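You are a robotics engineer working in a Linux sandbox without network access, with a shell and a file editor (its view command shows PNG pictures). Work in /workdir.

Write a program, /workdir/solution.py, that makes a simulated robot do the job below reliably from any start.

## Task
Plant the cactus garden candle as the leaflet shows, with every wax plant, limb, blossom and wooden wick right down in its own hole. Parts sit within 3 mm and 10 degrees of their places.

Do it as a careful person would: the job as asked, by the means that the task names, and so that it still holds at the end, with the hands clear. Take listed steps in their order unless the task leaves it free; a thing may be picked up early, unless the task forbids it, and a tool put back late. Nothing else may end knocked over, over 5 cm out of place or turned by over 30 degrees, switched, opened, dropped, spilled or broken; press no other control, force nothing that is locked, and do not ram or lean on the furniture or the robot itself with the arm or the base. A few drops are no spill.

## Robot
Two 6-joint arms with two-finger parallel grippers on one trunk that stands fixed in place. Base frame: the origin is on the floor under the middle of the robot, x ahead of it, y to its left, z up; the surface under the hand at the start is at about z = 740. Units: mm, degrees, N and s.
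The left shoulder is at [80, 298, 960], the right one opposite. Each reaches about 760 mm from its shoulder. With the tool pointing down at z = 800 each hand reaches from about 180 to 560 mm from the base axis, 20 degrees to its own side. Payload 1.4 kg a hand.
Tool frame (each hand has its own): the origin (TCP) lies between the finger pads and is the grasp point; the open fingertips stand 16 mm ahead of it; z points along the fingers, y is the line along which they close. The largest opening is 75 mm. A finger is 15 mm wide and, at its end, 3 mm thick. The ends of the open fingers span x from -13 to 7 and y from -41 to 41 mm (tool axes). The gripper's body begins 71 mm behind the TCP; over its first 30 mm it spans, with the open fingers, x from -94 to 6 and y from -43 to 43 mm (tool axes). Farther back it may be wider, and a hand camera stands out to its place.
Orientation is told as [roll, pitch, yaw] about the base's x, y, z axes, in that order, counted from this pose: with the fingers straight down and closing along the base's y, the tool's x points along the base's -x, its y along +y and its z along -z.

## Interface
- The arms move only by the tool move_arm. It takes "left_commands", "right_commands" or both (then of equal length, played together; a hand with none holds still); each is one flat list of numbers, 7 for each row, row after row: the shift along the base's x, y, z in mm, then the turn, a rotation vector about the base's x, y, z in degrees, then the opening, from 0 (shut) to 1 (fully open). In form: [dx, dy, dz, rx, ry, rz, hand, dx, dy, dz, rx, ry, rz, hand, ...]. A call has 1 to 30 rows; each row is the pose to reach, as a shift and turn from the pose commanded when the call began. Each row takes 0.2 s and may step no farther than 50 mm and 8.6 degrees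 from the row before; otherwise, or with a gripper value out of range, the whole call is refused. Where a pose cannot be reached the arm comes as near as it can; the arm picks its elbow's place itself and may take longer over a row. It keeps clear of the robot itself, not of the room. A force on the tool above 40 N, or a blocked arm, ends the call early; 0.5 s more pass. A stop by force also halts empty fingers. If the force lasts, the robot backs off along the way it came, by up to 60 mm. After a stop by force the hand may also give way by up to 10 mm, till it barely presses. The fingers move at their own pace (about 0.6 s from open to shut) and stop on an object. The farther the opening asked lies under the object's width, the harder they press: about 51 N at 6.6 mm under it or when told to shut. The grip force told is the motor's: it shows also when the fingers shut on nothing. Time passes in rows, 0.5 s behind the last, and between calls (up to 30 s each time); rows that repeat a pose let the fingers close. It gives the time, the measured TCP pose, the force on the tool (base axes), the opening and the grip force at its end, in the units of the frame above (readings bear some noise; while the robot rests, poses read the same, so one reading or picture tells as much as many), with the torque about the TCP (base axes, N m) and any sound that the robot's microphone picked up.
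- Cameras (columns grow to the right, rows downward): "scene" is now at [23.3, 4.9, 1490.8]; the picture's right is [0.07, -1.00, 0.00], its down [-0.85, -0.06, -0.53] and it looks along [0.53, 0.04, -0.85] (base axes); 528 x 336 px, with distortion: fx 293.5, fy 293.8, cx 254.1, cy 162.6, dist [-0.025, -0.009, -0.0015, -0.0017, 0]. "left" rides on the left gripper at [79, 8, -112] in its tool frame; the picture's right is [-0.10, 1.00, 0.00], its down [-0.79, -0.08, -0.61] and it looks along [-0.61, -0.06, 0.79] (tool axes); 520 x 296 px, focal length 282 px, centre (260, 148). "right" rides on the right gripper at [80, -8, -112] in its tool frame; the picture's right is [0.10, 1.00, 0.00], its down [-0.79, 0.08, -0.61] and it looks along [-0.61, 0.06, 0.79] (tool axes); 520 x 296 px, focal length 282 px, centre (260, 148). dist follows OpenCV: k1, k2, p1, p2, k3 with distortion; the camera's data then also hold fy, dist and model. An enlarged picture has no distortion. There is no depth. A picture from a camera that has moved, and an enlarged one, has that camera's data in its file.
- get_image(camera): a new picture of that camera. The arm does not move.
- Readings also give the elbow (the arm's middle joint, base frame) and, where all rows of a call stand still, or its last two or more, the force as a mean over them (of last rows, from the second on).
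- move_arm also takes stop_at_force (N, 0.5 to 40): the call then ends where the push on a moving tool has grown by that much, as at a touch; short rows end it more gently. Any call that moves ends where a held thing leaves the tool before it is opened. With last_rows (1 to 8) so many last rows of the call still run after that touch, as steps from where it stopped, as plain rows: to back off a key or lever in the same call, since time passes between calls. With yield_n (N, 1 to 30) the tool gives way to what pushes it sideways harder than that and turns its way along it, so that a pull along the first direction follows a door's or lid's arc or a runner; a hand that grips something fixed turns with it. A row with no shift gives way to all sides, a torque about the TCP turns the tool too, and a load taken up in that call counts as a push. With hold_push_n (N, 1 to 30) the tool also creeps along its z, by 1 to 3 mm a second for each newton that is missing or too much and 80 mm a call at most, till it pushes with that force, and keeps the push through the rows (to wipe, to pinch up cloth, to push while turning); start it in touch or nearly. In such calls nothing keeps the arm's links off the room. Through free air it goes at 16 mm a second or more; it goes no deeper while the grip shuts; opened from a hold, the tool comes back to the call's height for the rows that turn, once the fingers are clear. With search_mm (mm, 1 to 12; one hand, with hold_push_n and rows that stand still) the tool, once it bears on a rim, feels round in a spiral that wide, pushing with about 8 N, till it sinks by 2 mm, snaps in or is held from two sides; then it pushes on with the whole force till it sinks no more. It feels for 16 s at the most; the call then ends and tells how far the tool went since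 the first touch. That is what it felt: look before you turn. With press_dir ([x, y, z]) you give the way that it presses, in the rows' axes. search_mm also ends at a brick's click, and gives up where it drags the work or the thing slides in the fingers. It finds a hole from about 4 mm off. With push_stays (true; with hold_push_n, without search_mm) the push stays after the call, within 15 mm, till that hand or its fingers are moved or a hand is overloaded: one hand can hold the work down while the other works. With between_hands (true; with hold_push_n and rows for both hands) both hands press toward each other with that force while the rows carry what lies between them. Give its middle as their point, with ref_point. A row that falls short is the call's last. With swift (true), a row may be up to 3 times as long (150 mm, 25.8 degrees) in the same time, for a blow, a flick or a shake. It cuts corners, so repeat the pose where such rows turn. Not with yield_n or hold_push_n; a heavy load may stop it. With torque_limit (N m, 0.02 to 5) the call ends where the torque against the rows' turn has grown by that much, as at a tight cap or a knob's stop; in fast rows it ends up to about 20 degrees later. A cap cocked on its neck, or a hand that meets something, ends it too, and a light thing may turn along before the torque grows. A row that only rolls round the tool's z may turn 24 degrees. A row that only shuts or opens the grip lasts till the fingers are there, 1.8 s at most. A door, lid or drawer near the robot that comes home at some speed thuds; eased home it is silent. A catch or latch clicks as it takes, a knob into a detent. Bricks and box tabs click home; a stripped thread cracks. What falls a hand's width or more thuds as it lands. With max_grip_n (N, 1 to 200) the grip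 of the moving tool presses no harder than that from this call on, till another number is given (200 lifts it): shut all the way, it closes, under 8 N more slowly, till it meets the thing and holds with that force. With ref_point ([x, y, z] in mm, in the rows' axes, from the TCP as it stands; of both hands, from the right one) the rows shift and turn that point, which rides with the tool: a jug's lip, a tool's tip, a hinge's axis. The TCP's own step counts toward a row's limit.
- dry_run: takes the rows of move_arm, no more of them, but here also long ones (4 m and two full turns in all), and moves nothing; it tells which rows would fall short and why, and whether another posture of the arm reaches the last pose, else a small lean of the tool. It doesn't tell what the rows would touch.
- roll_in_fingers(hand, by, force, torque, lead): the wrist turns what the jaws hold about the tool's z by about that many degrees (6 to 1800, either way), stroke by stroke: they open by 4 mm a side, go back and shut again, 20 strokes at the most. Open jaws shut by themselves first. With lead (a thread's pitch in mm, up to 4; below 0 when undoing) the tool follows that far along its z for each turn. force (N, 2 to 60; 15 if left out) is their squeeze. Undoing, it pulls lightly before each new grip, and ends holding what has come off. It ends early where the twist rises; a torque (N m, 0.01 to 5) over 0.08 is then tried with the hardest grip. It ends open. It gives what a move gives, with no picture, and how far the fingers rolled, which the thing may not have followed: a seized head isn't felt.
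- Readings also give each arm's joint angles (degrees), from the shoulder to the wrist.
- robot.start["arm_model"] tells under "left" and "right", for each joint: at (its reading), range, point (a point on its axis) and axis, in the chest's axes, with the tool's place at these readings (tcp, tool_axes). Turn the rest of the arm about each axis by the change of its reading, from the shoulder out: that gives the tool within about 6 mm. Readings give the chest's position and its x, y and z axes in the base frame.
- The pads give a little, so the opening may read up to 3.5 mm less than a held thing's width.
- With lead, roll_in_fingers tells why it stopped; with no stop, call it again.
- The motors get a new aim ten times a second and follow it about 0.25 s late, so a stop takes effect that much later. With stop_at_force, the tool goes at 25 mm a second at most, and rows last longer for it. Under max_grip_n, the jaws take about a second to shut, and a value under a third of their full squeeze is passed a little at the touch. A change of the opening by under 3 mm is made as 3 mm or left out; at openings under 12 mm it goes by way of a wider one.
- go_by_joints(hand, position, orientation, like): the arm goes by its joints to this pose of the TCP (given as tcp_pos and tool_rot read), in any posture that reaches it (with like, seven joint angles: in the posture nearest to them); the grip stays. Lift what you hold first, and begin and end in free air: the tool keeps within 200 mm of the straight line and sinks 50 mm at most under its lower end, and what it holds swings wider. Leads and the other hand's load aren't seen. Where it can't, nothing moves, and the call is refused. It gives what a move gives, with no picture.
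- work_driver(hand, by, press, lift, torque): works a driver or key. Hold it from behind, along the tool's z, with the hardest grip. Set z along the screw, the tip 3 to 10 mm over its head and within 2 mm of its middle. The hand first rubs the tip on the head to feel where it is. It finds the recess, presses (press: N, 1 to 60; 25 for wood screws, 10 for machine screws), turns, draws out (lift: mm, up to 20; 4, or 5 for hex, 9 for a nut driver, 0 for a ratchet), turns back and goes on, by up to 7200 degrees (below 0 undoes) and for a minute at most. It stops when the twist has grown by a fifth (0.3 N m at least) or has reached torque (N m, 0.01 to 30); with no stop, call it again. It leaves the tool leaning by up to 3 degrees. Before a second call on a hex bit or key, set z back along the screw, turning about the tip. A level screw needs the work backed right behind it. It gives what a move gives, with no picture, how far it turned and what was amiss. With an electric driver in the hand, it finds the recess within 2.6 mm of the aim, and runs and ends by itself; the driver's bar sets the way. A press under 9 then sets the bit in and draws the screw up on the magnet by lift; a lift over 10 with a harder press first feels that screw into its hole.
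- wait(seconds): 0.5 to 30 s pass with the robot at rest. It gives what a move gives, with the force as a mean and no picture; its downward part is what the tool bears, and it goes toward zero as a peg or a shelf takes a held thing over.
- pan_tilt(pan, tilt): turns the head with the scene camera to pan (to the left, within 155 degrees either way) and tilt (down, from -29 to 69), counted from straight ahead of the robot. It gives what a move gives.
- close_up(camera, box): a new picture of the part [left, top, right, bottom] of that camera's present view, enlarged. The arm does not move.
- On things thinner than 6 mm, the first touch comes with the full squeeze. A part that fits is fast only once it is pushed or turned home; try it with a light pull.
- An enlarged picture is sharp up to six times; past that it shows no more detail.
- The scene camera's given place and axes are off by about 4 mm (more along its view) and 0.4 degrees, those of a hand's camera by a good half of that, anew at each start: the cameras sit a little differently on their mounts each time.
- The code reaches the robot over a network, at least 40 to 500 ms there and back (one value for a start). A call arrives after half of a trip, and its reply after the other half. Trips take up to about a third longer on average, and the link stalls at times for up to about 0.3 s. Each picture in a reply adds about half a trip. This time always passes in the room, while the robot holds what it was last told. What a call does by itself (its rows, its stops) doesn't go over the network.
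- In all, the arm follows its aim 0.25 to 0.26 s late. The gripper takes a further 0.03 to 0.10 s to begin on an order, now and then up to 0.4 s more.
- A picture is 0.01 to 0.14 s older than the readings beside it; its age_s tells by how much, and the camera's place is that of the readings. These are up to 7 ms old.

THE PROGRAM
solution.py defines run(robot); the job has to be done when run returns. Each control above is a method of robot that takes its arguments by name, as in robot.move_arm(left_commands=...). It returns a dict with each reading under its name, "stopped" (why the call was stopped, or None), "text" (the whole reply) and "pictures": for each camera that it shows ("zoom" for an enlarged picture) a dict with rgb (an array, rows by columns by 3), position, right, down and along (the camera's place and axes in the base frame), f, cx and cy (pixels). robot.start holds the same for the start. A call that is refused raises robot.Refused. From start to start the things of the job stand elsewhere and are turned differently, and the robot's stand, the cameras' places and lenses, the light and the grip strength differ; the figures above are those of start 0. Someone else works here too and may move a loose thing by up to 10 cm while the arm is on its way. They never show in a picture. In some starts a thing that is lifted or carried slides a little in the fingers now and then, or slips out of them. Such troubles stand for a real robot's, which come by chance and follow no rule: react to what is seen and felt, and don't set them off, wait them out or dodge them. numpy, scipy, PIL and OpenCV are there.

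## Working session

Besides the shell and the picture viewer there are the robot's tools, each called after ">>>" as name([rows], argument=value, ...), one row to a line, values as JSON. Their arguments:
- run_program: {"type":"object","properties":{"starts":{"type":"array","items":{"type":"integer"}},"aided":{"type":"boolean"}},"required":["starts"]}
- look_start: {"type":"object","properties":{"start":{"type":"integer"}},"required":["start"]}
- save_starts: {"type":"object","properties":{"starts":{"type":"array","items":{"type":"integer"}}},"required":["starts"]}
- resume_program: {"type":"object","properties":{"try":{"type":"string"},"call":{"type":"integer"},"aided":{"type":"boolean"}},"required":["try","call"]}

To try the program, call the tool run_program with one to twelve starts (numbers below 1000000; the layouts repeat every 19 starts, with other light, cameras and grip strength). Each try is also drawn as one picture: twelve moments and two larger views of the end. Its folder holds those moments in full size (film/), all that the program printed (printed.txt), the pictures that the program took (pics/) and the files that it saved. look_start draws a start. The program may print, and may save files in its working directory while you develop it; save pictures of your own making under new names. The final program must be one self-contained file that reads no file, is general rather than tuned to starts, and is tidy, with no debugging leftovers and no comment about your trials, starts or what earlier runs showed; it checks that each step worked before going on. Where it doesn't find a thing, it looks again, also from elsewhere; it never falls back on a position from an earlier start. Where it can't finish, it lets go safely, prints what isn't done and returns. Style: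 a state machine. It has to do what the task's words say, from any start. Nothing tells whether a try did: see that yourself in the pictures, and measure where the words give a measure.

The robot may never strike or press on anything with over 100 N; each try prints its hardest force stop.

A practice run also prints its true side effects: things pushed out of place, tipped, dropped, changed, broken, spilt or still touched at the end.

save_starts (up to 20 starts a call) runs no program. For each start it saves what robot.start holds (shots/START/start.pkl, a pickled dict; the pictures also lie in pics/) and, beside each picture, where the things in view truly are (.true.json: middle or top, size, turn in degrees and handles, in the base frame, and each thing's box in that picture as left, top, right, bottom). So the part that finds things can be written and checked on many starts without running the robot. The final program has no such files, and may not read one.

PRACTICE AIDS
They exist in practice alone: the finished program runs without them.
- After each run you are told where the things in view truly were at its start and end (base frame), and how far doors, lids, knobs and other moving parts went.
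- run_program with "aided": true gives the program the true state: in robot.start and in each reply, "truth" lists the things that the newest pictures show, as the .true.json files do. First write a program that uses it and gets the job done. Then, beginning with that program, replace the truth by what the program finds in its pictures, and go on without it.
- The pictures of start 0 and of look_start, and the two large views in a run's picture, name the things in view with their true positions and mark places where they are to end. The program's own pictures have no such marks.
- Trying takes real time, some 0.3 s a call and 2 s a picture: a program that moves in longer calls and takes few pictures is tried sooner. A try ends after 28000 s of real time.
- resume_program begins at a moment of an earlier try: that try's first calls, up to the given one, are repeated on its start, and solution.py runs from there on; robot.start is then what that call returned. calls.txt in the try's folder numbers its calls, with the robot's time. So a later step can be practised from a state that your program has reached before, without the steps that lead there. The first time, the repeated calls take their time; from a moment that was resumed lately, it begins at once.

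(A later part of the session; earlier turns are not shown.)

```bash
cd /workdir && cat src/50_robot.py
```

```text
# ---------------------------------------------------------------- the robot
FRICTION = np.array([0.15, 0.4, 0.3, 0.25, 0.25, 0.2])
# The joints' stiffness in N mm for each square degree.
STIFFNESS = np.array([80, 80, 80, 20, 10, 10]) * 1000 * np.radians(1) ** 2
FULL_OPENING, STANDOFF, LIFT = 75.0, 38.0, 32.0
LEVERS = np.array([11, 11, 8, 5, 3.5, 2.5])


class Trouble(Exception):
    """A step did not go as planned."""


class Link:
    """The line to the robot. It keeps the latest readings and the board's place."""

    def __init__(self, robot):
        self.robot, self.readings = robot, dict(robot.start)
        self.tools = {hand: read_pose(self.readings, hand) for hand in SIDE}
        self.base = np.eye(4)
        self.free = np.ones(len(MARKS), bool)

    def call(self, name, **arguments):
        reply = getattr(self.robot, name)(**arguments)
        self.readings.update(reply)
        self.tools.update({hand: read_pose(reply, hand) for hand in SIDE if hand + "_tcp_pos" in reply})
        return reply

    def enlarge(self, camera, wide, middle, zoom):
        half = wide.size / 2 / np.clip(zoom, 1, 6)
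        middle = np.clip(middle, half, wide.size - half)
        box = [float(v) for v in (*(middle - half), *(middle + half))]
        picture = self.call("close_up", camera=camera, box=box)["pictures"]["zoom"]
        return View(picture, wide.pose @ inverse(wide.given) @ given_pose(picture), wide.cast)


class Head:
    """The scene camera."""

    def __init__(self, link):
        self.link = link
        self.calibration = Calibration(self.cameras, [8, 8, 6, 0.8, 0.8, 0.8], [0.2, 0.2, 0.2, 0.01, 0.01, 0.01])
        self.wide = None

    def cameras(self, given, errors):
        T = self.link.base @ given
        return frame(twist(errors)[..., :3, :3] @ T[:3, :3], T[:3, 3] + errors[..., :3])

    def turn(self, pan, tilt):
        self.link.call("pan_tilt", pan=pan, tilt=tilt)
        picture = self.link.call("get_image", camera="scene")["pictures"]["scene"]
        self.wide = View(picture, given_pose(picture))

    def look(self, X, zoom, learn=False):
        self.wide.pose = self.cameras(self.wide.given, self.calibration.errors)
        view = self.link.enlarge("scene", self.wide, self.wide.project(X), zoom)
        if learn:
            self.calibration.learn(view.given, view, self.link.free)
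            view.pose = self.cameras(view.given, self.calibration.errors)
        return view


def tool_of_camera(R, mount, ray, X, distance):
    """Tool frames of the turns R whose camera has X on a ray of its own."""
    return frame(R, X - R @ (mount[:3, 3] + distance * mount[:3, :3] @ ray))


def fall_risk(X):
    """Grows with the height of places, and as they near the table's front edge."""
    return (-170 - X[..., 0]).clip(0) + 0.3 * (X[..., 2] - 880).clip(0)


def in_sight(camera, X, share):
    """Whether a place lies within a share of the field of a hand's camera."""
    Y = apply(inverse(camera), X)
    return (np.abs(Y[:2]) < share * Y[2] * np.array([0.92, 0.52])).all()


class Hand:
    """An arm with its gripper and camera. Frames are true ones, joints are as read."""

    def __init__(self, link, name):
        self.link, self.name, self.other = link, name, None
        self.aim, self.opening = self.joints(), FULL_OPENING
        self.part, self.hold, self.width = None, None, 0.0
        self.wide, self.cast, self.slack = None, 0j, 2.0
        self.lag, self.side, self.play = np.zeros(6), np.ones(6), np.zeros(18)
        self.mount = self.given_mount = inverse(link.tools[name]) @ given_pose(link.readings["pictures"][name])
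        self.root = frame(p=[60, 300 * SIDE[name], 960])
        self.calibration = Calibration(self.cameras,
                                       [2, 2, 2, 2.5, 2.5, 3, 8, 8, 4, 0.7, 1.2, 1] + [0.3] * 6,
                                       [0.12, 0.08, 0.1, 0.18, 0.18, 0.12] + [0] * 12)

    def read(self, what):
        return self.link.readings[f"{self.name}_{what}"]

    def joints(self):
        return backward(self.name, self.link.tools[self.name])[0]

    def base(self, errors):
        return self.link.base @ self.root @ twist(errors[..., 6:12]) @ inverse(self.root)

    def errors(self):
        """The arm's lasting errors, and those that the last pictures showed in its present posture."""
        return self.calibration.errors + self.play

    def frames(self, q, errors=None):
        errors = self.errors() if errors is None else errors
        return self.base(errors) @ np.array(links(self.name, q + errors[..., :6]))

    def cameras(self, q, errors=None):
        errors = self.errors() if errors is None else errors
        return self.frames(q, errors)[-1] @ twist(errors[..., 12:]) @ self.mount

    def tool(self):
        return self.frames(self.joints())[-1]

    def body(self):
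        frames = self.frames(self.joints())
        return list(zip(LINKS, frames)) + gripper(self.name, frames[-1], self.read("finger_gap"))

    def carry(self):
        """Keeps the pose of a held part up with the tool."""
        if self.part:
            self.part.pose = self.tool() @ self.hold

    def lose(self):
        """Takes in that the fingers no longer hold their part."""
        if self.part and not self.other.part:
            self.part.pose = None
        self.part = None

    def mend(self, shift, slack):
        """Takes in that the tool truly lies by a shift from where it was thought to be, within a slack."""
        self.play[6:9] += shift @ self.link.base[:3, :3]
        self.slack = min(self.slack, slack)
        self.wide.pose = shifted(self.wide.pose, shift)
        self.carry()

    def in_view(self):
        """The solids of the gripper that its own camera can see."""
        return gripper(self.name, self.tool(), self.read("finger_gap"))[:7]

    def solve(self, T):
        """Joints for true tool frames, and the degrees that they keep from their ends."""
        errors = self.errors()
        q, margin = backward(self.name, inverse(self.base(errors)) @ T)
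        q = q - errors[:6]
        return q, np.minimum(margin, np.minimum(q - LOW, HIGH - q).min(-1))

    def room(self, q, terrain, least=0, opening=None, body=None):
        """The tiers of margin that rows of joints keep from the terrain, the arm itself, and a body.

        Left to itself, it takes the gripper as it is, with its load, and the other arm for the body.
        """
        frames, (points, needs) = self.frames(q), gripper_points(self.name, self.opening if opening is None else opening)
        if opening is None and self.part:
            cloud = PART_CLOUDS[self.part.kind]
            points, needs = np.vstack([points, apply(self.hold, cloud.points)]), np.r_[needs, cloud.needs]
        if body is None:
            body = self.other.body() + (self.other.part.body() if self.other.part not in (None, self.part) else [])
        X, needs = apply(frames[-1], points), np.maximum(needs, np.reshape(least, (-1, 1))) + np.zeros((len(q), 1), int)
        tiers = terrain.room(X, needs)
        clear = tiers > 0
        frames, X, needs = frames[:, clear], X[clear], needs[clear]
        upper, *lower = [apply(T, cloud.points) for T, cloud in zip(frames, LINK_CLOUDS)]
        lower = np.concatenate(lower, axis=1)
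        itself = np.minimum(room_from(apply(inverse(frames[0]), X), 5, [(LINKS[0], np.eye(4))]),
                            room_from(X, 5, [(SHOULDER, self.link.base @ self.root)]))
        itself[(np.abs(upper[..., 1]) > WALLS).any(1)] = 0
        tiers[clear] = np.min([tiers[clear], 2 * itself, terrain.room(lower, np.array(5)), room_from(X, needs, body),
                               room_from(np.concatenate([upper, lower], axis=1), 5, body)], axis=0)
        return tiers

    def aloof(self, q):
        """Whether rows of joints leave the other arm room to work."""
        *frames, tools = self.frames(q)
        X = [apply(T, cloud.points) for T, cloud in zip(frames, LINK_CLOUDS)]
        X.append(apply(tools, gripper_points(self.name, self.opening)[0]))
        return room_from(np.concatenate(X, axis=1), 9, self.other.body()) > 0

    def route(self, goal, terrain):
        """A short and clear path of joints to the goal that the robot accepts, or None.

        It leads through stations: first a few over and behind its ends, then ever more that are strewn about.
        """
        def cost(a, b):
            length = np.linalg.norm((b - a) * LEVERS)
            q = np.linspace(a, b, int(length / 8) + 2)
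            places = self.frames(q)[-1][:, :3, 3]
            from_ends = cdist(places, ends[:, :3, 3])
            tiers = self.room(q, terrain, (from_ends.min(1) / 7).astype(int).clip(0, 4))
            if (tiers[from_ends[:, 0] > 20] == 0).any():
                return np.inf
            risks = 0.3 * (835 - places[:, 2]).clip(0) + (0.3 * fall_risk(places) if self.part else 0)
            return 25 + length + (np.array([400, 80, 30, 6, 0])[tiers] + risks).sum()

        if self.room(goal[None], terrain)[0] == 0:
            return None
        ends, chance = self.frames(np.array([self.aim, goal]))[-1], np.random.default_rng(0)
        ways = (25 * UP, 55 * UP, 100 * UP, -40 * ends[:, :3, 2], 30 * UP - 80 * ends[:, :3, 2])
        q, margin = self.solve(np.concatenate([shifted(ends, way) for way in ways]))
        stations, known, refusals = np.vstack([self.aim, goal, q[margin > 2]]), {}, 0
        for count in (0, 150, 500):
            if count:
                spreads = chance.uniform(5, 50, (count, 1)) * [0.8, 0.6, 0.6, 1, 1, 1]
                q = np.clip(self.aim + chance.random((count, 1)).round(1) * (goal - self.aim)
                            + spreads * chance.normal(size=(count, 6)), LOW + 8, HIGH - 8)
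                stations = np.vstack([stations, q[self.room(q, terrain, 4) > 1]])
            costs = 25 + cdist(stations * LEVERS, stations * LEVERS)
            far = costs > np.sort(costs, axis=1)[:, :13][:, -1:]
            costs[far & far.T] = np.inf
            for (i, j), value in known.items():
                costs[i, j] = value
            while len(known) < 150 + count and refusals < 8:
                before, path = dijkstra(costs, indices=0, return_predecessors=True)[1], [1]
                while path[0] > 0:
                    path.insert(0, before[path[0]])
                if path[0] < 0:
                    break
                legs = list(zip(path, path[1:]))
                new = [leg for leg in legs if leg not in known]
                if not new and self.accepts(self.rows(stations[path[1:]])):
                    return list(stations[path[1:]])
                refusals += not new
                leg = (new or [max(legs, key=known.get)])[-1]
                costs[leg] = known[leg] = cost(*stations[list(leg)]) if new else np.inf
        return None

    def commands(self, rows):
        origin, numbers, turn = forward(self.name, self.aim), [], np.zeros(3)
        for T in forward(self.name, np.array(rows)):
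            short = np.degrees(rotvec(T[:3, :3] @ origin[:3, :3].T))
            turn = min(short, short - 360 * unit(short + 1e-9), key=lambda v: np.linalg.norm(v - turn))
            numbers += [*(T[:3, 3] - origin[:3, 3]), *turn, self.opening / FULL_OPENING]
        return {self.name + "_commands": [float(v) for v in numbers]}

    def accepts(self, rows):
        try:
            reply = self.link.call("dry_run", **self.commands(rows[::-(len(rows) // 30 + 1)][:30][::-1]))
        except self.link.robot.Refused:
            return False
        return "fall short" not in reply["text"]

    def send(self, rows, **options):
        """Plays rows of joints; raises Trouble if the arm does not get through them."""
        self.wide, self.slack = None, max(self.slack, 1.0)
        for batch in np.split(np.array(rows), range(30, len(rows), 30)):
            reply = self.link.call("move_arm", **self.commands(batch), **options)
            short = re.search(r"out of reach.*?row (\d+)", reply["text"])
            self.aim = self.joints() if reply["stopped"] else batch[int(short[1]) - 1 if short else -1]
            self.carry()
            if reply["stopped"] or short:
                self.anchor()
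                raise Trouble(f"the {self.name} arm did not get through: {reply['stopped'] or 'out of reach'}")

    def anchor(self):
        """Has the robot aim at the pose that it measures, with the elbow bent the usual way."""
        q, like = self.joints(), list(self.read("joint angles"))
        like[3] = max(like[3], float(LOW[2]))
        with suppress(self.link.robot.Refused):
            self.link.call("go_by_joints", hand=self.name, position=self.read("tcp_pos"),
                           orientation=self.read("tool_rot"), like=like)
            self.aim = q

    def rows(self, path, step=44.0):
        """Divides a path of joints into rows that the robot accepts."""
        rows = [self.aim]
        for goal in np.clip(path, LOW, HIGH):
            count = 1
            while True:
                piece = np.linspace(rows[-1], goal, count + 1)
                frames = forward(self.name, piece)
                if all(d < step and a < 8 for d, a in map(apart, frames, frames[1:])):
                    break
                count += 1 + count // 6
            rows += list(piece[1:])
        return rows[1:]

    def travel(self, path):
        """Follows a path at speed, and eases into its corners and its end."""
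        eased = []
        for start, goal in zip([self.aim] + path, path):
            length = max(np.linalg.norm((goal - start) * LEVERS), 1)
            eased += [goal + (start - goal) * rest / length for rest in (24, 7, 0) if rest < length]
        self.lag, self.play, self.slack = np.zeros(6), np.zeros(18), 2.0
        self.send(self.rows(eased))
        if apart(forward(self.name, self.aim), self.link.tools[self.name])[0] > 6.5:
            self.anchor()
            self.send(self.rows(path[-1:]))

    def reach(self, goal, terrain):
        """Goes to some joints if there is a clear way."""
        path = self.route(goal, terrain) if np.abs(goal - self.aim).max() > 0.5 else []
        if path:
            self.travel(path)
        return path is not None

    def glide(self, shift, step=4.0):
        """Shifts the tool along a straight line, each joint led by as much as its friction holds it back."""
        start, count = self.joints(), int(np.linalg.norm(shift) / step) + 1
        line, margins = self.solve(shifted(np.array([self.tool()] * (count + 1)), np.linspace(0, shift, count + 1)))
        line = line[np.minimum.accumulate(margins) > 0]
        if len(line) > 1:
            lag = np.where(np.abs(line[-1] - start) > 0.15, np.sign(line[-1] - start) * FRICTION, self.aim - start)
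            self.send(self.rows([(self.aim + start + lag) / 2, *(line + lag)]))

    def withdraw(self, terrain):
        """Takes a load out of a cramped place: straight up, or if that way is not clear, back along the fingers."""
        tool = self.tool()
        ways = np.array([LIFT * UP, 8 * UP - STANDOFF * tool[:3, 2]])
        self.glide(ways[(self.room(self.solve(shifted(np.array([tool] * 2), ways))[0], terrain) > 0).argmax()])

    def creep(self, T, start, fresh=False):
        """Comes to T slowly from the shift `start`, each joint turning one known way, so that its friction repeats.

        It learns from each try, and gives the shift that is left.
        """
        goal, margin = self.solve(T)
        if margin < 0:
            raise Trouble(f"the {self.name} arm does not reach there")
        back = self.solve(shifted(T, start))[0] - goal
        if fresh:
            self.side = np.sign(np.where(np.abs(back) > 0.12, back, self.joints() - goal + 1e-9))
            self.lag = -self.side * FRICTION
        shares = (1, 1, 0.7, 0.5, 0.35, 0.25, 0.17, 0.1, 0.05, 0)
        self.send(self.rows([goal + self.lag + share * (back + 3 * self.side * FRICTION) for share in shares]))
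        self.lag += 0.85 * np.clip(goal - self.joints(), -0.5, 0.5)
        return T[:3, 3] - self.tool()[:3, 3]

    def creep_on(self, T):
        """Goes on from a creep to T, as slowly and with the same lead."""
        count = int(apart(T, self.tool())[0] / 1.2) + 2
        self.send(self.rows(np.linspace(self.aim, self.solve(T)[0] + self.lag, count + 1)[1:]))

    def press(self, T, at, force, sway=0.0):
        """Aims at T and presses down through the place `at`, which circles and turns to and fro by `sway` mm and degrees."""
        share = np.linspace(0, 1, 30 if sway else 5)
        swell, angle = sway * np.sqrt(np.sin(np.pi * share).clip(0)), 2 * np.pi * share
        turns = axis_turn(2, swell * np.sin(2 * angle))
        circle = swell[:, None] * np.c_[np.cos(3 * angle), np.sin(3 * angle), 0 * angle]
        q = self.solve(T)[0]
        levers = (apply(self.frames(q + np.eye(6))[-1] @ inverse(T), at)[:, 2] - at[2])
        rows = self.solve(frame(turns, at + circle - turns @ at) @ T)[0] - force * levers / STIFFNESS
        self.send(self.rows(rows + np.outer((1 - 5 * share).clip(0, 0.75), self.aim - rows[0])))

    def grip(self, opening, **options):
        if opening != self.opening:
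            self.opening = float(opening)
            self.send([self.aim], **options)

    def look(self):
        """A wide picture. The holes that it shows correct the places of the camera and the tool."""
        for _ in range(4):
            picture, before = self.link.call("get_image", camera=self.name)["pictures"][self.name], self.link.tools[self.name]
            self.link.tools[self.name] = given_pose(picture) @ inverse(self.given_mount)
            if apart(before, self.link.tools[self.name])[0] < 1:
                break
        q = self.joints()
        self.wide = View(picture, self.cameras(q), self.cast)
        errors, marks = self.calibration.learn(q, self.wide, self.link.free)
        if marks:
            self.play, self.slack = errors - self.calibration.errors, 0.4
        self.wide.pose = self.cameras(q)
        self.carry()

    def zoom(self, X, radius):
        zoom = self.wide.size[1] / 2 / (radius * self.wide.scale(X))
        view = self.link.enlarge(self.name, self.wide, self.wide.project(X), zoom)
        view.hand, view.slack = self, self.slack * max(np.linalg.norm(X - view.eye) / 300, 1)
        return view

    def find_fingers(self, views):
        """Learns where the camera truly sits, from what stays dark in like views before several grounds."""
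        tool, gap = self.tool(), self.read("finger_gap")
        view, body = views[-1], gripper(self.name, np.eye(4), gap)
        tips = [Solid(apply(pose, solid.corners)) for solid, pose in (body[0], body[3])]
        near = silhouette(view, [(solid, tool) for solid in tips], 5)
        rest = silhouette(view, [(solid, tool @ pose) for solid, pose in body[1:3] + body[4:]], 2)
        grey = cv2.GaussianBlur(np.max([view.rgb.max(2) for view in views], axis=0), (0, 0), 0.6)
        dark = grey < cv2.threshold(grey[near], 0, 1, cv2.THRESH_OTSU)[0]
        view.slack = 0.01
        fit = Fit(tips, [Sight(view, dark & near, ~dark, rest)], tool, tool, [3, 3, 3, 0.05, 0.05, 0.05], 4)
        if fit.clash < 0.03:
            self.mount = inverse(fit.pose) @ tool @ self.mount

    def lookouts(self, X, distances):
        """Joints from which the camera faces X, with the camera's frames."""
        heading, lean, roll = np.meshgrid(np.arange(-135, 136, 15), np.arange(-12, 100, 11), (-80, -40, 0, 40, 80))
        R = tool_turn(heading.ravel(), lean.ravel(), roll.ravel())
        tools = np.concatenate([tool_of_camera(R, self.mount, unit(np.array([0, down, 1])), X, distance)
                                for down in (0, -0.3) for distance in distances])
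        q, margin = self.solve(tools)
        good = (margin > 10) & (np.abs(q[:, 4]) < 70) & (tools[:, 2, 3] > TABLE + 50)
        return q[good], tools[good] @ self.mount

    def marks_in_view(self, cameras):
        Y = apply(inverse(cameras), MARKS[self.link.free])
        steep = (cameras[:, None, 2, 3] - MARKS[self.link.free, 2]) > 0.28 * np.linalg.norm(Y, axis=-1)
        return (steep & (np.abs(Y[..., :2]) < Y[..., 2:] * [0.88, 0.5]).all(-1) & (Y[..., 2] < 520)
                & ((Y[..., 1] < -0.1 * Y[..., 2]) | (np.abs(Y[..., 0]) < 0.2 * Y[..., 2]))).sum(1)
```

```bash
cd /workdir && cat src/25_shapes.py src/65_grasps.py src/75_goals.py src/20_board.py src/00_head.py
```

```text
# --------------------------------------------------------------- the parts
# A part's frame has its origin on the top of its peg and z along its axis.
class Solid:
    """A convex body. Each corner may tell how far the true outline strays from it."""

    def __init__(self, points):
        points = np.asarray(points, float)
        hull = ConvexHull(points[:, :3])
        self.corners = points[hull.vertices, :3]
        self.stray = points[hull.vertices, 3] if points.shape[1] > 3 else np.zeros(len(hull.vertices))
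        self.faces = points[hull.simplices, :3]
        self.planes = np.unique(hull.equations.round(4), axis=0)


def ring(z, rx, stray=0.2, ry=None, x=0.0):
    a = np.arange(20) * np.pi / 10
    return np.c_[x + rx * np.cos(a), (ry or rx) * np.sin(a), np.full(20, z), np.full(20, stray)]


def turned(*profile, x=0.0):
    """A round body from rows of height, radius and, if it is ragged, stray."""
    return Solid(np.vstack([ring(*row, x=x) for row in profile]))


def block(xs, ys, zs, stray=0.15):
    return Solid([(x, y, z, stray) for x in xs for y in ys for z in zs])


def round_peg(stray=0.12):
    return turned((1, 3, stray), (-8, 3, stray), (-9, 2, stray))


def flat_peg(width, thickness):
    return Solid([(sx * (width / 2 - cut), sy * (thickness / 2 - cut), z, 0.15)
                  for sx in (-1, 1) for sy in (-1, 1) for z, cut in ((1, 0), (-8, 0), (-9, 1))])


def branch(x, z):
    across = np.vstack([ring(end, 7.3, 0.4) for end in (0, x)])[:, [2, 1, 0, 3]] + [0, 0, z - 17, 0]
    return [Solid(across), turned((z - 23, 6, 0.6), (z - 18, 8.5, 0.4), (z, 8.5, 0.3), x=x)]


def rosette(*head, stray=0.2):
    return [round_peg(stray), turned((0, 10.5, stray), (1.5, 13, stray), (3.5, 13, stray)),
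            turned(*[(z, radius, 1) for z, radius in head])]


LEAVES = (4.5, 13.7), (7.5, 15.6), (12, 13.3), (17.5, 4.5)
SOLIDS = {
    "large barrel": [round_peg(), turned(*[(z, radius, 0.5) for z, radius in (
        (0, 17), (4, 21.7), (10, 24.4), (17, 24.7), (23, 23.6), (28, 21.3), (33, 16.3), (38, 5.5))])],
    "small barrel": [round_peg(), turned(*[(z, radius, 0.5) for z, radius in (
        (0, 12.8), (3, 16.4), (8, 18.3), (14, 18.6), (21, 16.2), (25, 11.5), (28, 5.5))])],
    "trunk": [flat_peg(12, 5), turned((0, 12.7, 0.4), (76, 12.7, 0.4), (82, 10.8, 0.4), (87, 6.5, 0.4)),
              *branch(-32, 41), *branch(32, 53)],
    "large pad": [flat_peg(12, 5), Solid(np.vstack(
        [ring(z, rx, 0.6, ry) for z, rx, ry in ((0, 10, 5), (8, 16.5, 6.3), (18, 21.5, 7), (33, 24, 7))]
        + [ring(z, 6.8, 0.3, x=x) for z in (43, 52.6) for x in (-16, 16)]))],
    "small pad": [flat_peg(8, 4), Solid(np.vstack(
        [ring(z, rx, 0.3, ry, x) for z, rx, ry, x in ((0, 6, 3.6, 0), (7, 9.4, 4.6, 2), (16, 12.2, 5.2, 5.1),
                                                     (26, 10.6, 4.8, 7.8), (32.4, 4.4, 2.8, 9.8))]))],
    "wick": [block((-6, 6), (-1, 1), (-11, 23), 0.4)],
    "arm": [round_peg(), turned((0, 8.4, 0.3), (21, 8.5, 0.3), (27, 7.1, 0.3), (31, 3.8, 0.3))],
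    "blossom": [round_peg(), turned((0, 7), (1.3, 9.3), (2.5, 9.3)),
                turned((3, 11, 0.8), (6, 10.5, 0.8), (11, 5.7, 0.8), (13, 2, 0.8))],
    "leafy rosette": rosette(*LEAVES),
    "pale rosette": rosette(*LEAVES, stray=3),
    "plump rosette": rosette((3, 14), (6, 15.4), (12, 11.4), (18, 4)),
    "rose": rosette((5, 13), (10, 15.4), (15, 11.9), (18, 5)),
}
# The radii of the smooth undersides of parts that are rough above.
SOLES = {"large barrel": 14, "small barrel": 10, "blossom": 8} | {kind: 11.5 for kind in SOLIDS if "rose" in kind}
# The heights and radii of balls that come close to the ribbed parts.
BALLS = {"large barrel": (15.5, 23.5), "small barrel": (11.5, 17.7)}
MIDDLES = {kind: np.array([0, 0, max(solid.corners[:, 2].max() for solid in solids) / 2 - 3]) for kind, solids in SOLIDS.items()}
PEG_MIDDLE = np.array([0, 0, -5.0])
# In how many turns about its axis a part looks the same; a round one counts 36.
SYMMETRY = {kind: 36 for kind in SOLIDS} | {"trunk": 1, "small pad": 1, "large pad": 2, "wick": 2}
SPINS = {count: frame(axis_turn(2, np.arange(count) * 360 / count)) for count in (1, 2, 36)}
SIZES = {kind: np.linalg.norm(np.ptp(np.vstack([solid.corners for solid in solids]), axis=0)) for kind, solids in SOLIDS.items()}
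PEGS = {kind: ROUND for kind in SOLIDS} | {"trunk": WIDE_SLOT, "large pad": WIDE_SLOT, "small pad": SHORT_SLOT, "wick": THIN_SLOT}
# The poses in which a part can sit in the trough or in a stand.
SEATS = {kind: np.array([frame(axis_turn(2, yaw + turn), at) for at, size, yaw in HOLES if size == PEGS[kind]
                         for turn in ((0, 180) if SYMMETRY[kind] == 1 else (0,))]) for kind in SOLIDS}


def attitudes(spins):
    """Turns of a part in steps of about 30 degrees, with so many degrees of spin about its axis."""
    return [axis_turn(2, heading) @ axis_turn(1, tilt) @ axis_turn(2, spin)
            for tilt, headings in ((0, 1), (30, 8), (50, 12), (90, 16), (135, 10), (180, 1))
            for heading in np.arange(headings) * 360 / headings for spin in range(0, spins, 30)]


ATTITUDES = {1: attitudes(360), 2: attitudes(180), 36: attitudes(1)}


def unlike(kind, A, B):
    """Degrees between two turns of a part, as far as they can be told apart."""
    traces = np.einsum("ij,nji->n", A.T @ B, SPINS[SYMMETRY[kind]][:, :3, :3])
    cos = A[:, 2] @ B[:, 2] if SYMMETRY[kind] > 2 else (traces.max() - 1) / 2
    return np.degrees(np.arccos(np.clip(cos, -1, 1)))


def same_place(kind, A, B, distance, degrees):
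    return np.linalg.norm(A[:3, 3] - B[:3, 3]) < distance and unlike(kind, A[:3, :3], B[:3, :3]) < degrees


# ------------------------------------------------------------------- grasps
def pinch(z, width, flaw=0.0, yaw=90, tilt=0, x=0.0):
    """A place on a part where the fingers can close: its middle, its line, its width, and what speaks against it."""
    return np.array([x, 0, z]), (axis_turn(2, yaw) @ axis_turn(1, tilt))[:, 0], width, flaw


PEG_PINCH = pinch(-4.5, 6, 1.5)
PINCHES = {
    "large barrel": [pinch(15.5, 49.5, abs(tilt) / 15, tilt=tilt) for tilt in (0, -20, 20, -40, 40)] + [PEG_PINCH],
    "small barrel": [pinch(11.5, 37.2, abs(tilt) / 15, tilt=tilt) for tilt in (0, -20, 20, -40, 40)] + [PEG_PINCH],
    "trunk": ([pinch(z, 25.4, abs(z - 45) / 30, yaw) for z in (7, 12, 28, 42, 51, 56, 63, 71) for yaw in range(0, 180, 30)]
              + [pinch(z, 53.2, 0.8, 0, x=x) for x, z in ((-14, 21), (14, 49))]
              + [pinch(z, 17, 2, yaw, x=x) for x, z in ((-32, 34), (32, 46)) for yaw in range(0, 180, 45)]),
    "large pad": [pinch(z, 14) for z in (18, 31, 44)] + [pinch(z, 48, 0.6, 0) for z in (30, 42)],
    "small pad": ([pinch(z, 10.4, abs(z - 17) / 12, x=0.31 * z) for z in (10, 17, 25)]
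                  + [pinch(z, 24, 2.5, 0, 15, 0.31 * z) for z in (15, 20)]),
    "wick": [pinch(z, width, flaw, yaw) for z in (-6, 0, 6, 12, 18) for width, flaw, yaw in ((2, 0, 90), (12, 0.8, 0))],
    "arm": [pinch(z, 17, abs(z - 14) / 15) for z in (6, 13, 19)] + [PEG_PINCH],
    "blossom": [pinch(4.5, 22.5), pinch(5.5, 22.5, 0.4), PEG_PINCH],
    "leafy rosette": [pinch(7.5, 31), PEG_PINCH],
    "pale rosette": [pinch(7.5, 31), PEG_PINCH],
    "plump rosette": [pinch(6.5, 31), PEG_PINCH],
    "rose": [pinch(9.5, 31), PEG_PINCH],
}
# Where a pinch may lie on the finger pads, as x and z of the tool, and what speaks against it.
BITES = [(-1, 7, 0.0), (0, 10, 0.4), (1.5, 11.5, 1.1), (2.5, 12.5, 2.2)]
TAKING, LEAVING, LEAST_OPENING = 7.0, 3.5, 13.0
CRAMP = np.array([np.inf, 2.5, 1.2, 0.5, 0.0])


def opened(width, more):
    return np.clip(width + more, LEAST_OPENING, FULL_OPENING)


def backed(tools, distance):
    return shifted(tools, -distance * tools[..., :3, 2])


def spins_of(kind):
    return SPINS[36 if SYMMETRY[kind] == 36 else 1]


class Grasps:
    """Frames of the tool in a part's frame, each with the width between the fingers and a cost."""

    def __init__(self, tools, widths, costs):
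        self.tools, self.widths, self.costs = np.array(tools), np.array(widths, float), np.array(costs, float)

    def __len__(self):
        return len(self.costs)

    def dearer(self, more):
        """Those that are still possible with some more cost."""
        costs = self.costs + more
        return Grasps(*(values[np.isfinite(costs)] for values in (self.tools, self.widths, costs)))


def fitting(kind, grasps):
    """The grasps in which the gripper keeps clear of the part itself, also on its way in."""
    clear, body = np.ones(len(grasps), bool), [(solid, np.eye(4)) for solid in SOLIDS[kind]]
    for more, distance in ((3, 0), (TAKING, 8), (TAKING, 16), (TAKING, 26)):
        for rows in np.array_split(np.flatnonzero(clear), len(clear) // 500 + 1):
            points, _ = gripper_points("left", grasps.widths[rows] + more)
            clear[rows] = room_from(apply(backed(grasps.tools[rows], distance), points), 0, body) > 0
    return grasps.dearer(np.where(clear, 0, np.inf))


@cache
def grasps_of(kind):
    """All usual grasps of a kind of part, apart from the turns of a round one about its axis."""
    found = []
    for middle, line, width, flaw in PINCHES[kind]:
        for y in (line,) if SYMMETRY[kind] == 36 else (line, -line):
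            z = unit(y * y[2] - UP)
            turns = np.column_stack([np.cross(y, z), y, z]) @ axis_turn(1, np.arange(0, 360, 7.5))
            found += [(frame(R, middle - R @ [x, 0, depth]), width, flaw + risk)
                      for R in turns for x, depth, risk in BITES[:2 if SIZES[kind] > 70 else None]]
    return fitting(kind, Grasps(*zip(*found)))


def odd_grasps(kind, pose, chance, count=60000):
    """Grasps at random near the pinches of a part at a pose: askew, off their middles, and out to the fingers' ends."""
    k = chance.integers(len(PINCHES[kind]), size=count)
    middles, lines, widths, flaws = (np.array(values)[k] for values in zip(*PINCHES[kind]))
    heading, lean, roll, depth, off = chance.uniform((-90, 0, -130, 7, -3), (90, 75, 130, 14.5, 3), (count, 5)).T
    R = pose[:3, :3].T @ tool_turn(heading, lean, roll)
    cos = np.abs(np.einsum("ni,sij,nj->ns", R[..., 1], spins_of(kind)[:, :3, :3], lines, optimize=True)).max(1)
    skew = np.degrees(np.arccos(cos.clip(0, 1)))
    tools = frame(R, middles + np.outer(off, UP) - R[..., 0] * (depth[:, None] / 2 - 4.5) - R[..., 2] * depth[:, None])
    return Grasps(tools, widths, flaws).dearer(np.where(skew < 25, skew / 8 + np.abs(off) / 2 + (depth / 3.5 - 2) ** 2, np.inf))


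# ------------------------------------------------------------------ the job
@dataclass(eq=False)
class Goal:
    """A hole that the leaflet shows a part in: in the trough, or on the part of another goal."""
    step: int
    name: str
    place: np.ndarray
    carrier: object = None
    part: Part = None
    failures: float = 0

    def ready(self):
        return not self.carrier or self.carrier.part is not None and self.carrier.part.pose is not None

    def poses(self, kind):
        """The pose that the leaflet shows and, at a cost, one that looks the same."""
        pose = self.carrier.part.pose @ self.place if self.carrier else self.place
        return [(pose, 0.0)] + [(pose @ SPINS[2][1], 25.0)] * (SYMMETRY[kind] == 2)

    def holds(self, pose, distance, degrees):
        kind = self.name.split(" ", 1)[1]
        return pose is not None and self.ready() and same_place(kind, pose, self.poses(kind)[0][0], distance, degrees)


def leaflet_goals():
    def in_trough(step, name, hole):
        return Goal(step, name, frame(axis_turn(2, -90), (*TROUGH_HOLES[hole][:2], WAX)))

    def on(carrier, name, x, z, yaw=0):
        return Goal(4, name, frame(axis_turn(2, yaw), (x, 0, z)), carrier)

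    barrel, trunk, pad, left_wick, right_wick, small = first = [in_trough(2, name, hole) for name, hole in (
        ("green large barrel", "large barrel"), ("green trunk", "trunk"), ("lime large pad", "large pad"),
        ("brown wick", "left wick"), ("brown wick", "right wick"), ("teal small barrel", "small barrel"))]
    rosettes = [in_trough(3, f"{colour} {kind}", colour + " rosette") for kind, colour in KIT if "rose" in kind]
    return first + rosettes + [on(trunk, "green arm", -32, 41), on(trunk, "green arm", 32, 53),
                               on(pad, "lime small pad", -12.5, 53, 180), on(pad, "lime small pad", 12.5, 53),
                               on(trunk, "yellow blossom", 0, 87), on(barrel, "pink blossom", 0, 38),
                               on(small, "orange blossom", 0, 28)]


# --------------------------------------------------------------- the board
# Places are told in the board's frame: x and y from the middle of the trough,
# x toward the leaflet, and z from the floor.
TABLE, BOARD, STAND_TOP, WAX, RIM = 740.0, 749.0, 763.0, 783.0, 785.0
CHAMFER = 0.8
ROUND, WIDE_SLOT, SHORT_SLOT, THIN_SLOT = (5.6, 5.6), (5.0, 12.0), (4.0, 8.0), (2.6, 12.6)
TROUGH_HOLES = {
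    "large barrel": (26, 98, ROUND), "trunk": (30, 5, WIDE_SLOT), "large pad": (30, -94, WIDE_SLOT),
    "left wick": (2, 55, THIN_SLOT), "right wick": (2, -48, THIN_SLOT),
    "purple rosette": (-34, 112, ROUND), "green rosette": (-34, 68, ROUND), "small barrel": (-32, 20, ROUND),
    "red rosette": (-34, -28, ROUND), "blue rosette": (-34, -71, ROUND), "white rosette": (-34, -114, ROUND)}
STANDS = np.array([(x, side * y, STAND_TOP) for x in (40, -55, -150) for y in (200, 275, 350) for side in (1, -1)])
SLOTTED_STANDS = {(40, 275): (WIDE_SLOT, 0), (40, -200): (WIDE_SLOT, 0), (-55, 200): (SHORT_SLOT, -90),
                  (-55, 275): (SHORT_SLOT, -90), (-150, -275): (THIN_SLOT, -90), (-150, -350): (THIN_SLOT, -90)}
ROUND_STANDS = np.array([stand for stand in STANDS if tuple(stand[:2]) not in SLOTTED_STANDS])
MARKS = np.vstack([[(x, y, WAX) for x, y, _ in TROUGH_HOLES.values()], ROUND_STANDS])
MARK_SIZES = np.array([size for _, _, size in TROUGH_HOLES.values()] + [ROUND] * len(ROUND_STANDS))
HOLES = ([((x, y, WAX), size, -90) for x, y, size in TROUGH_HOLES.values()]
         + [(stand, *SLOTTED_STANDS.get(tuple(stand[:2]), (ROUND, 0))) for stand in STANDS])
import re
from contextlib import suppress
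from dataclasses import dataclass
from functools import cache, cached_property

import cv2
import numpy as np
from scipy import ndimage
from scipy.sparse.csgraph import dijkstra
from scipy.spatial import ConvexHull, cKDTree
from scipy.spatial.distance import cdist
from scipy.spatial.transform import Rotation
```

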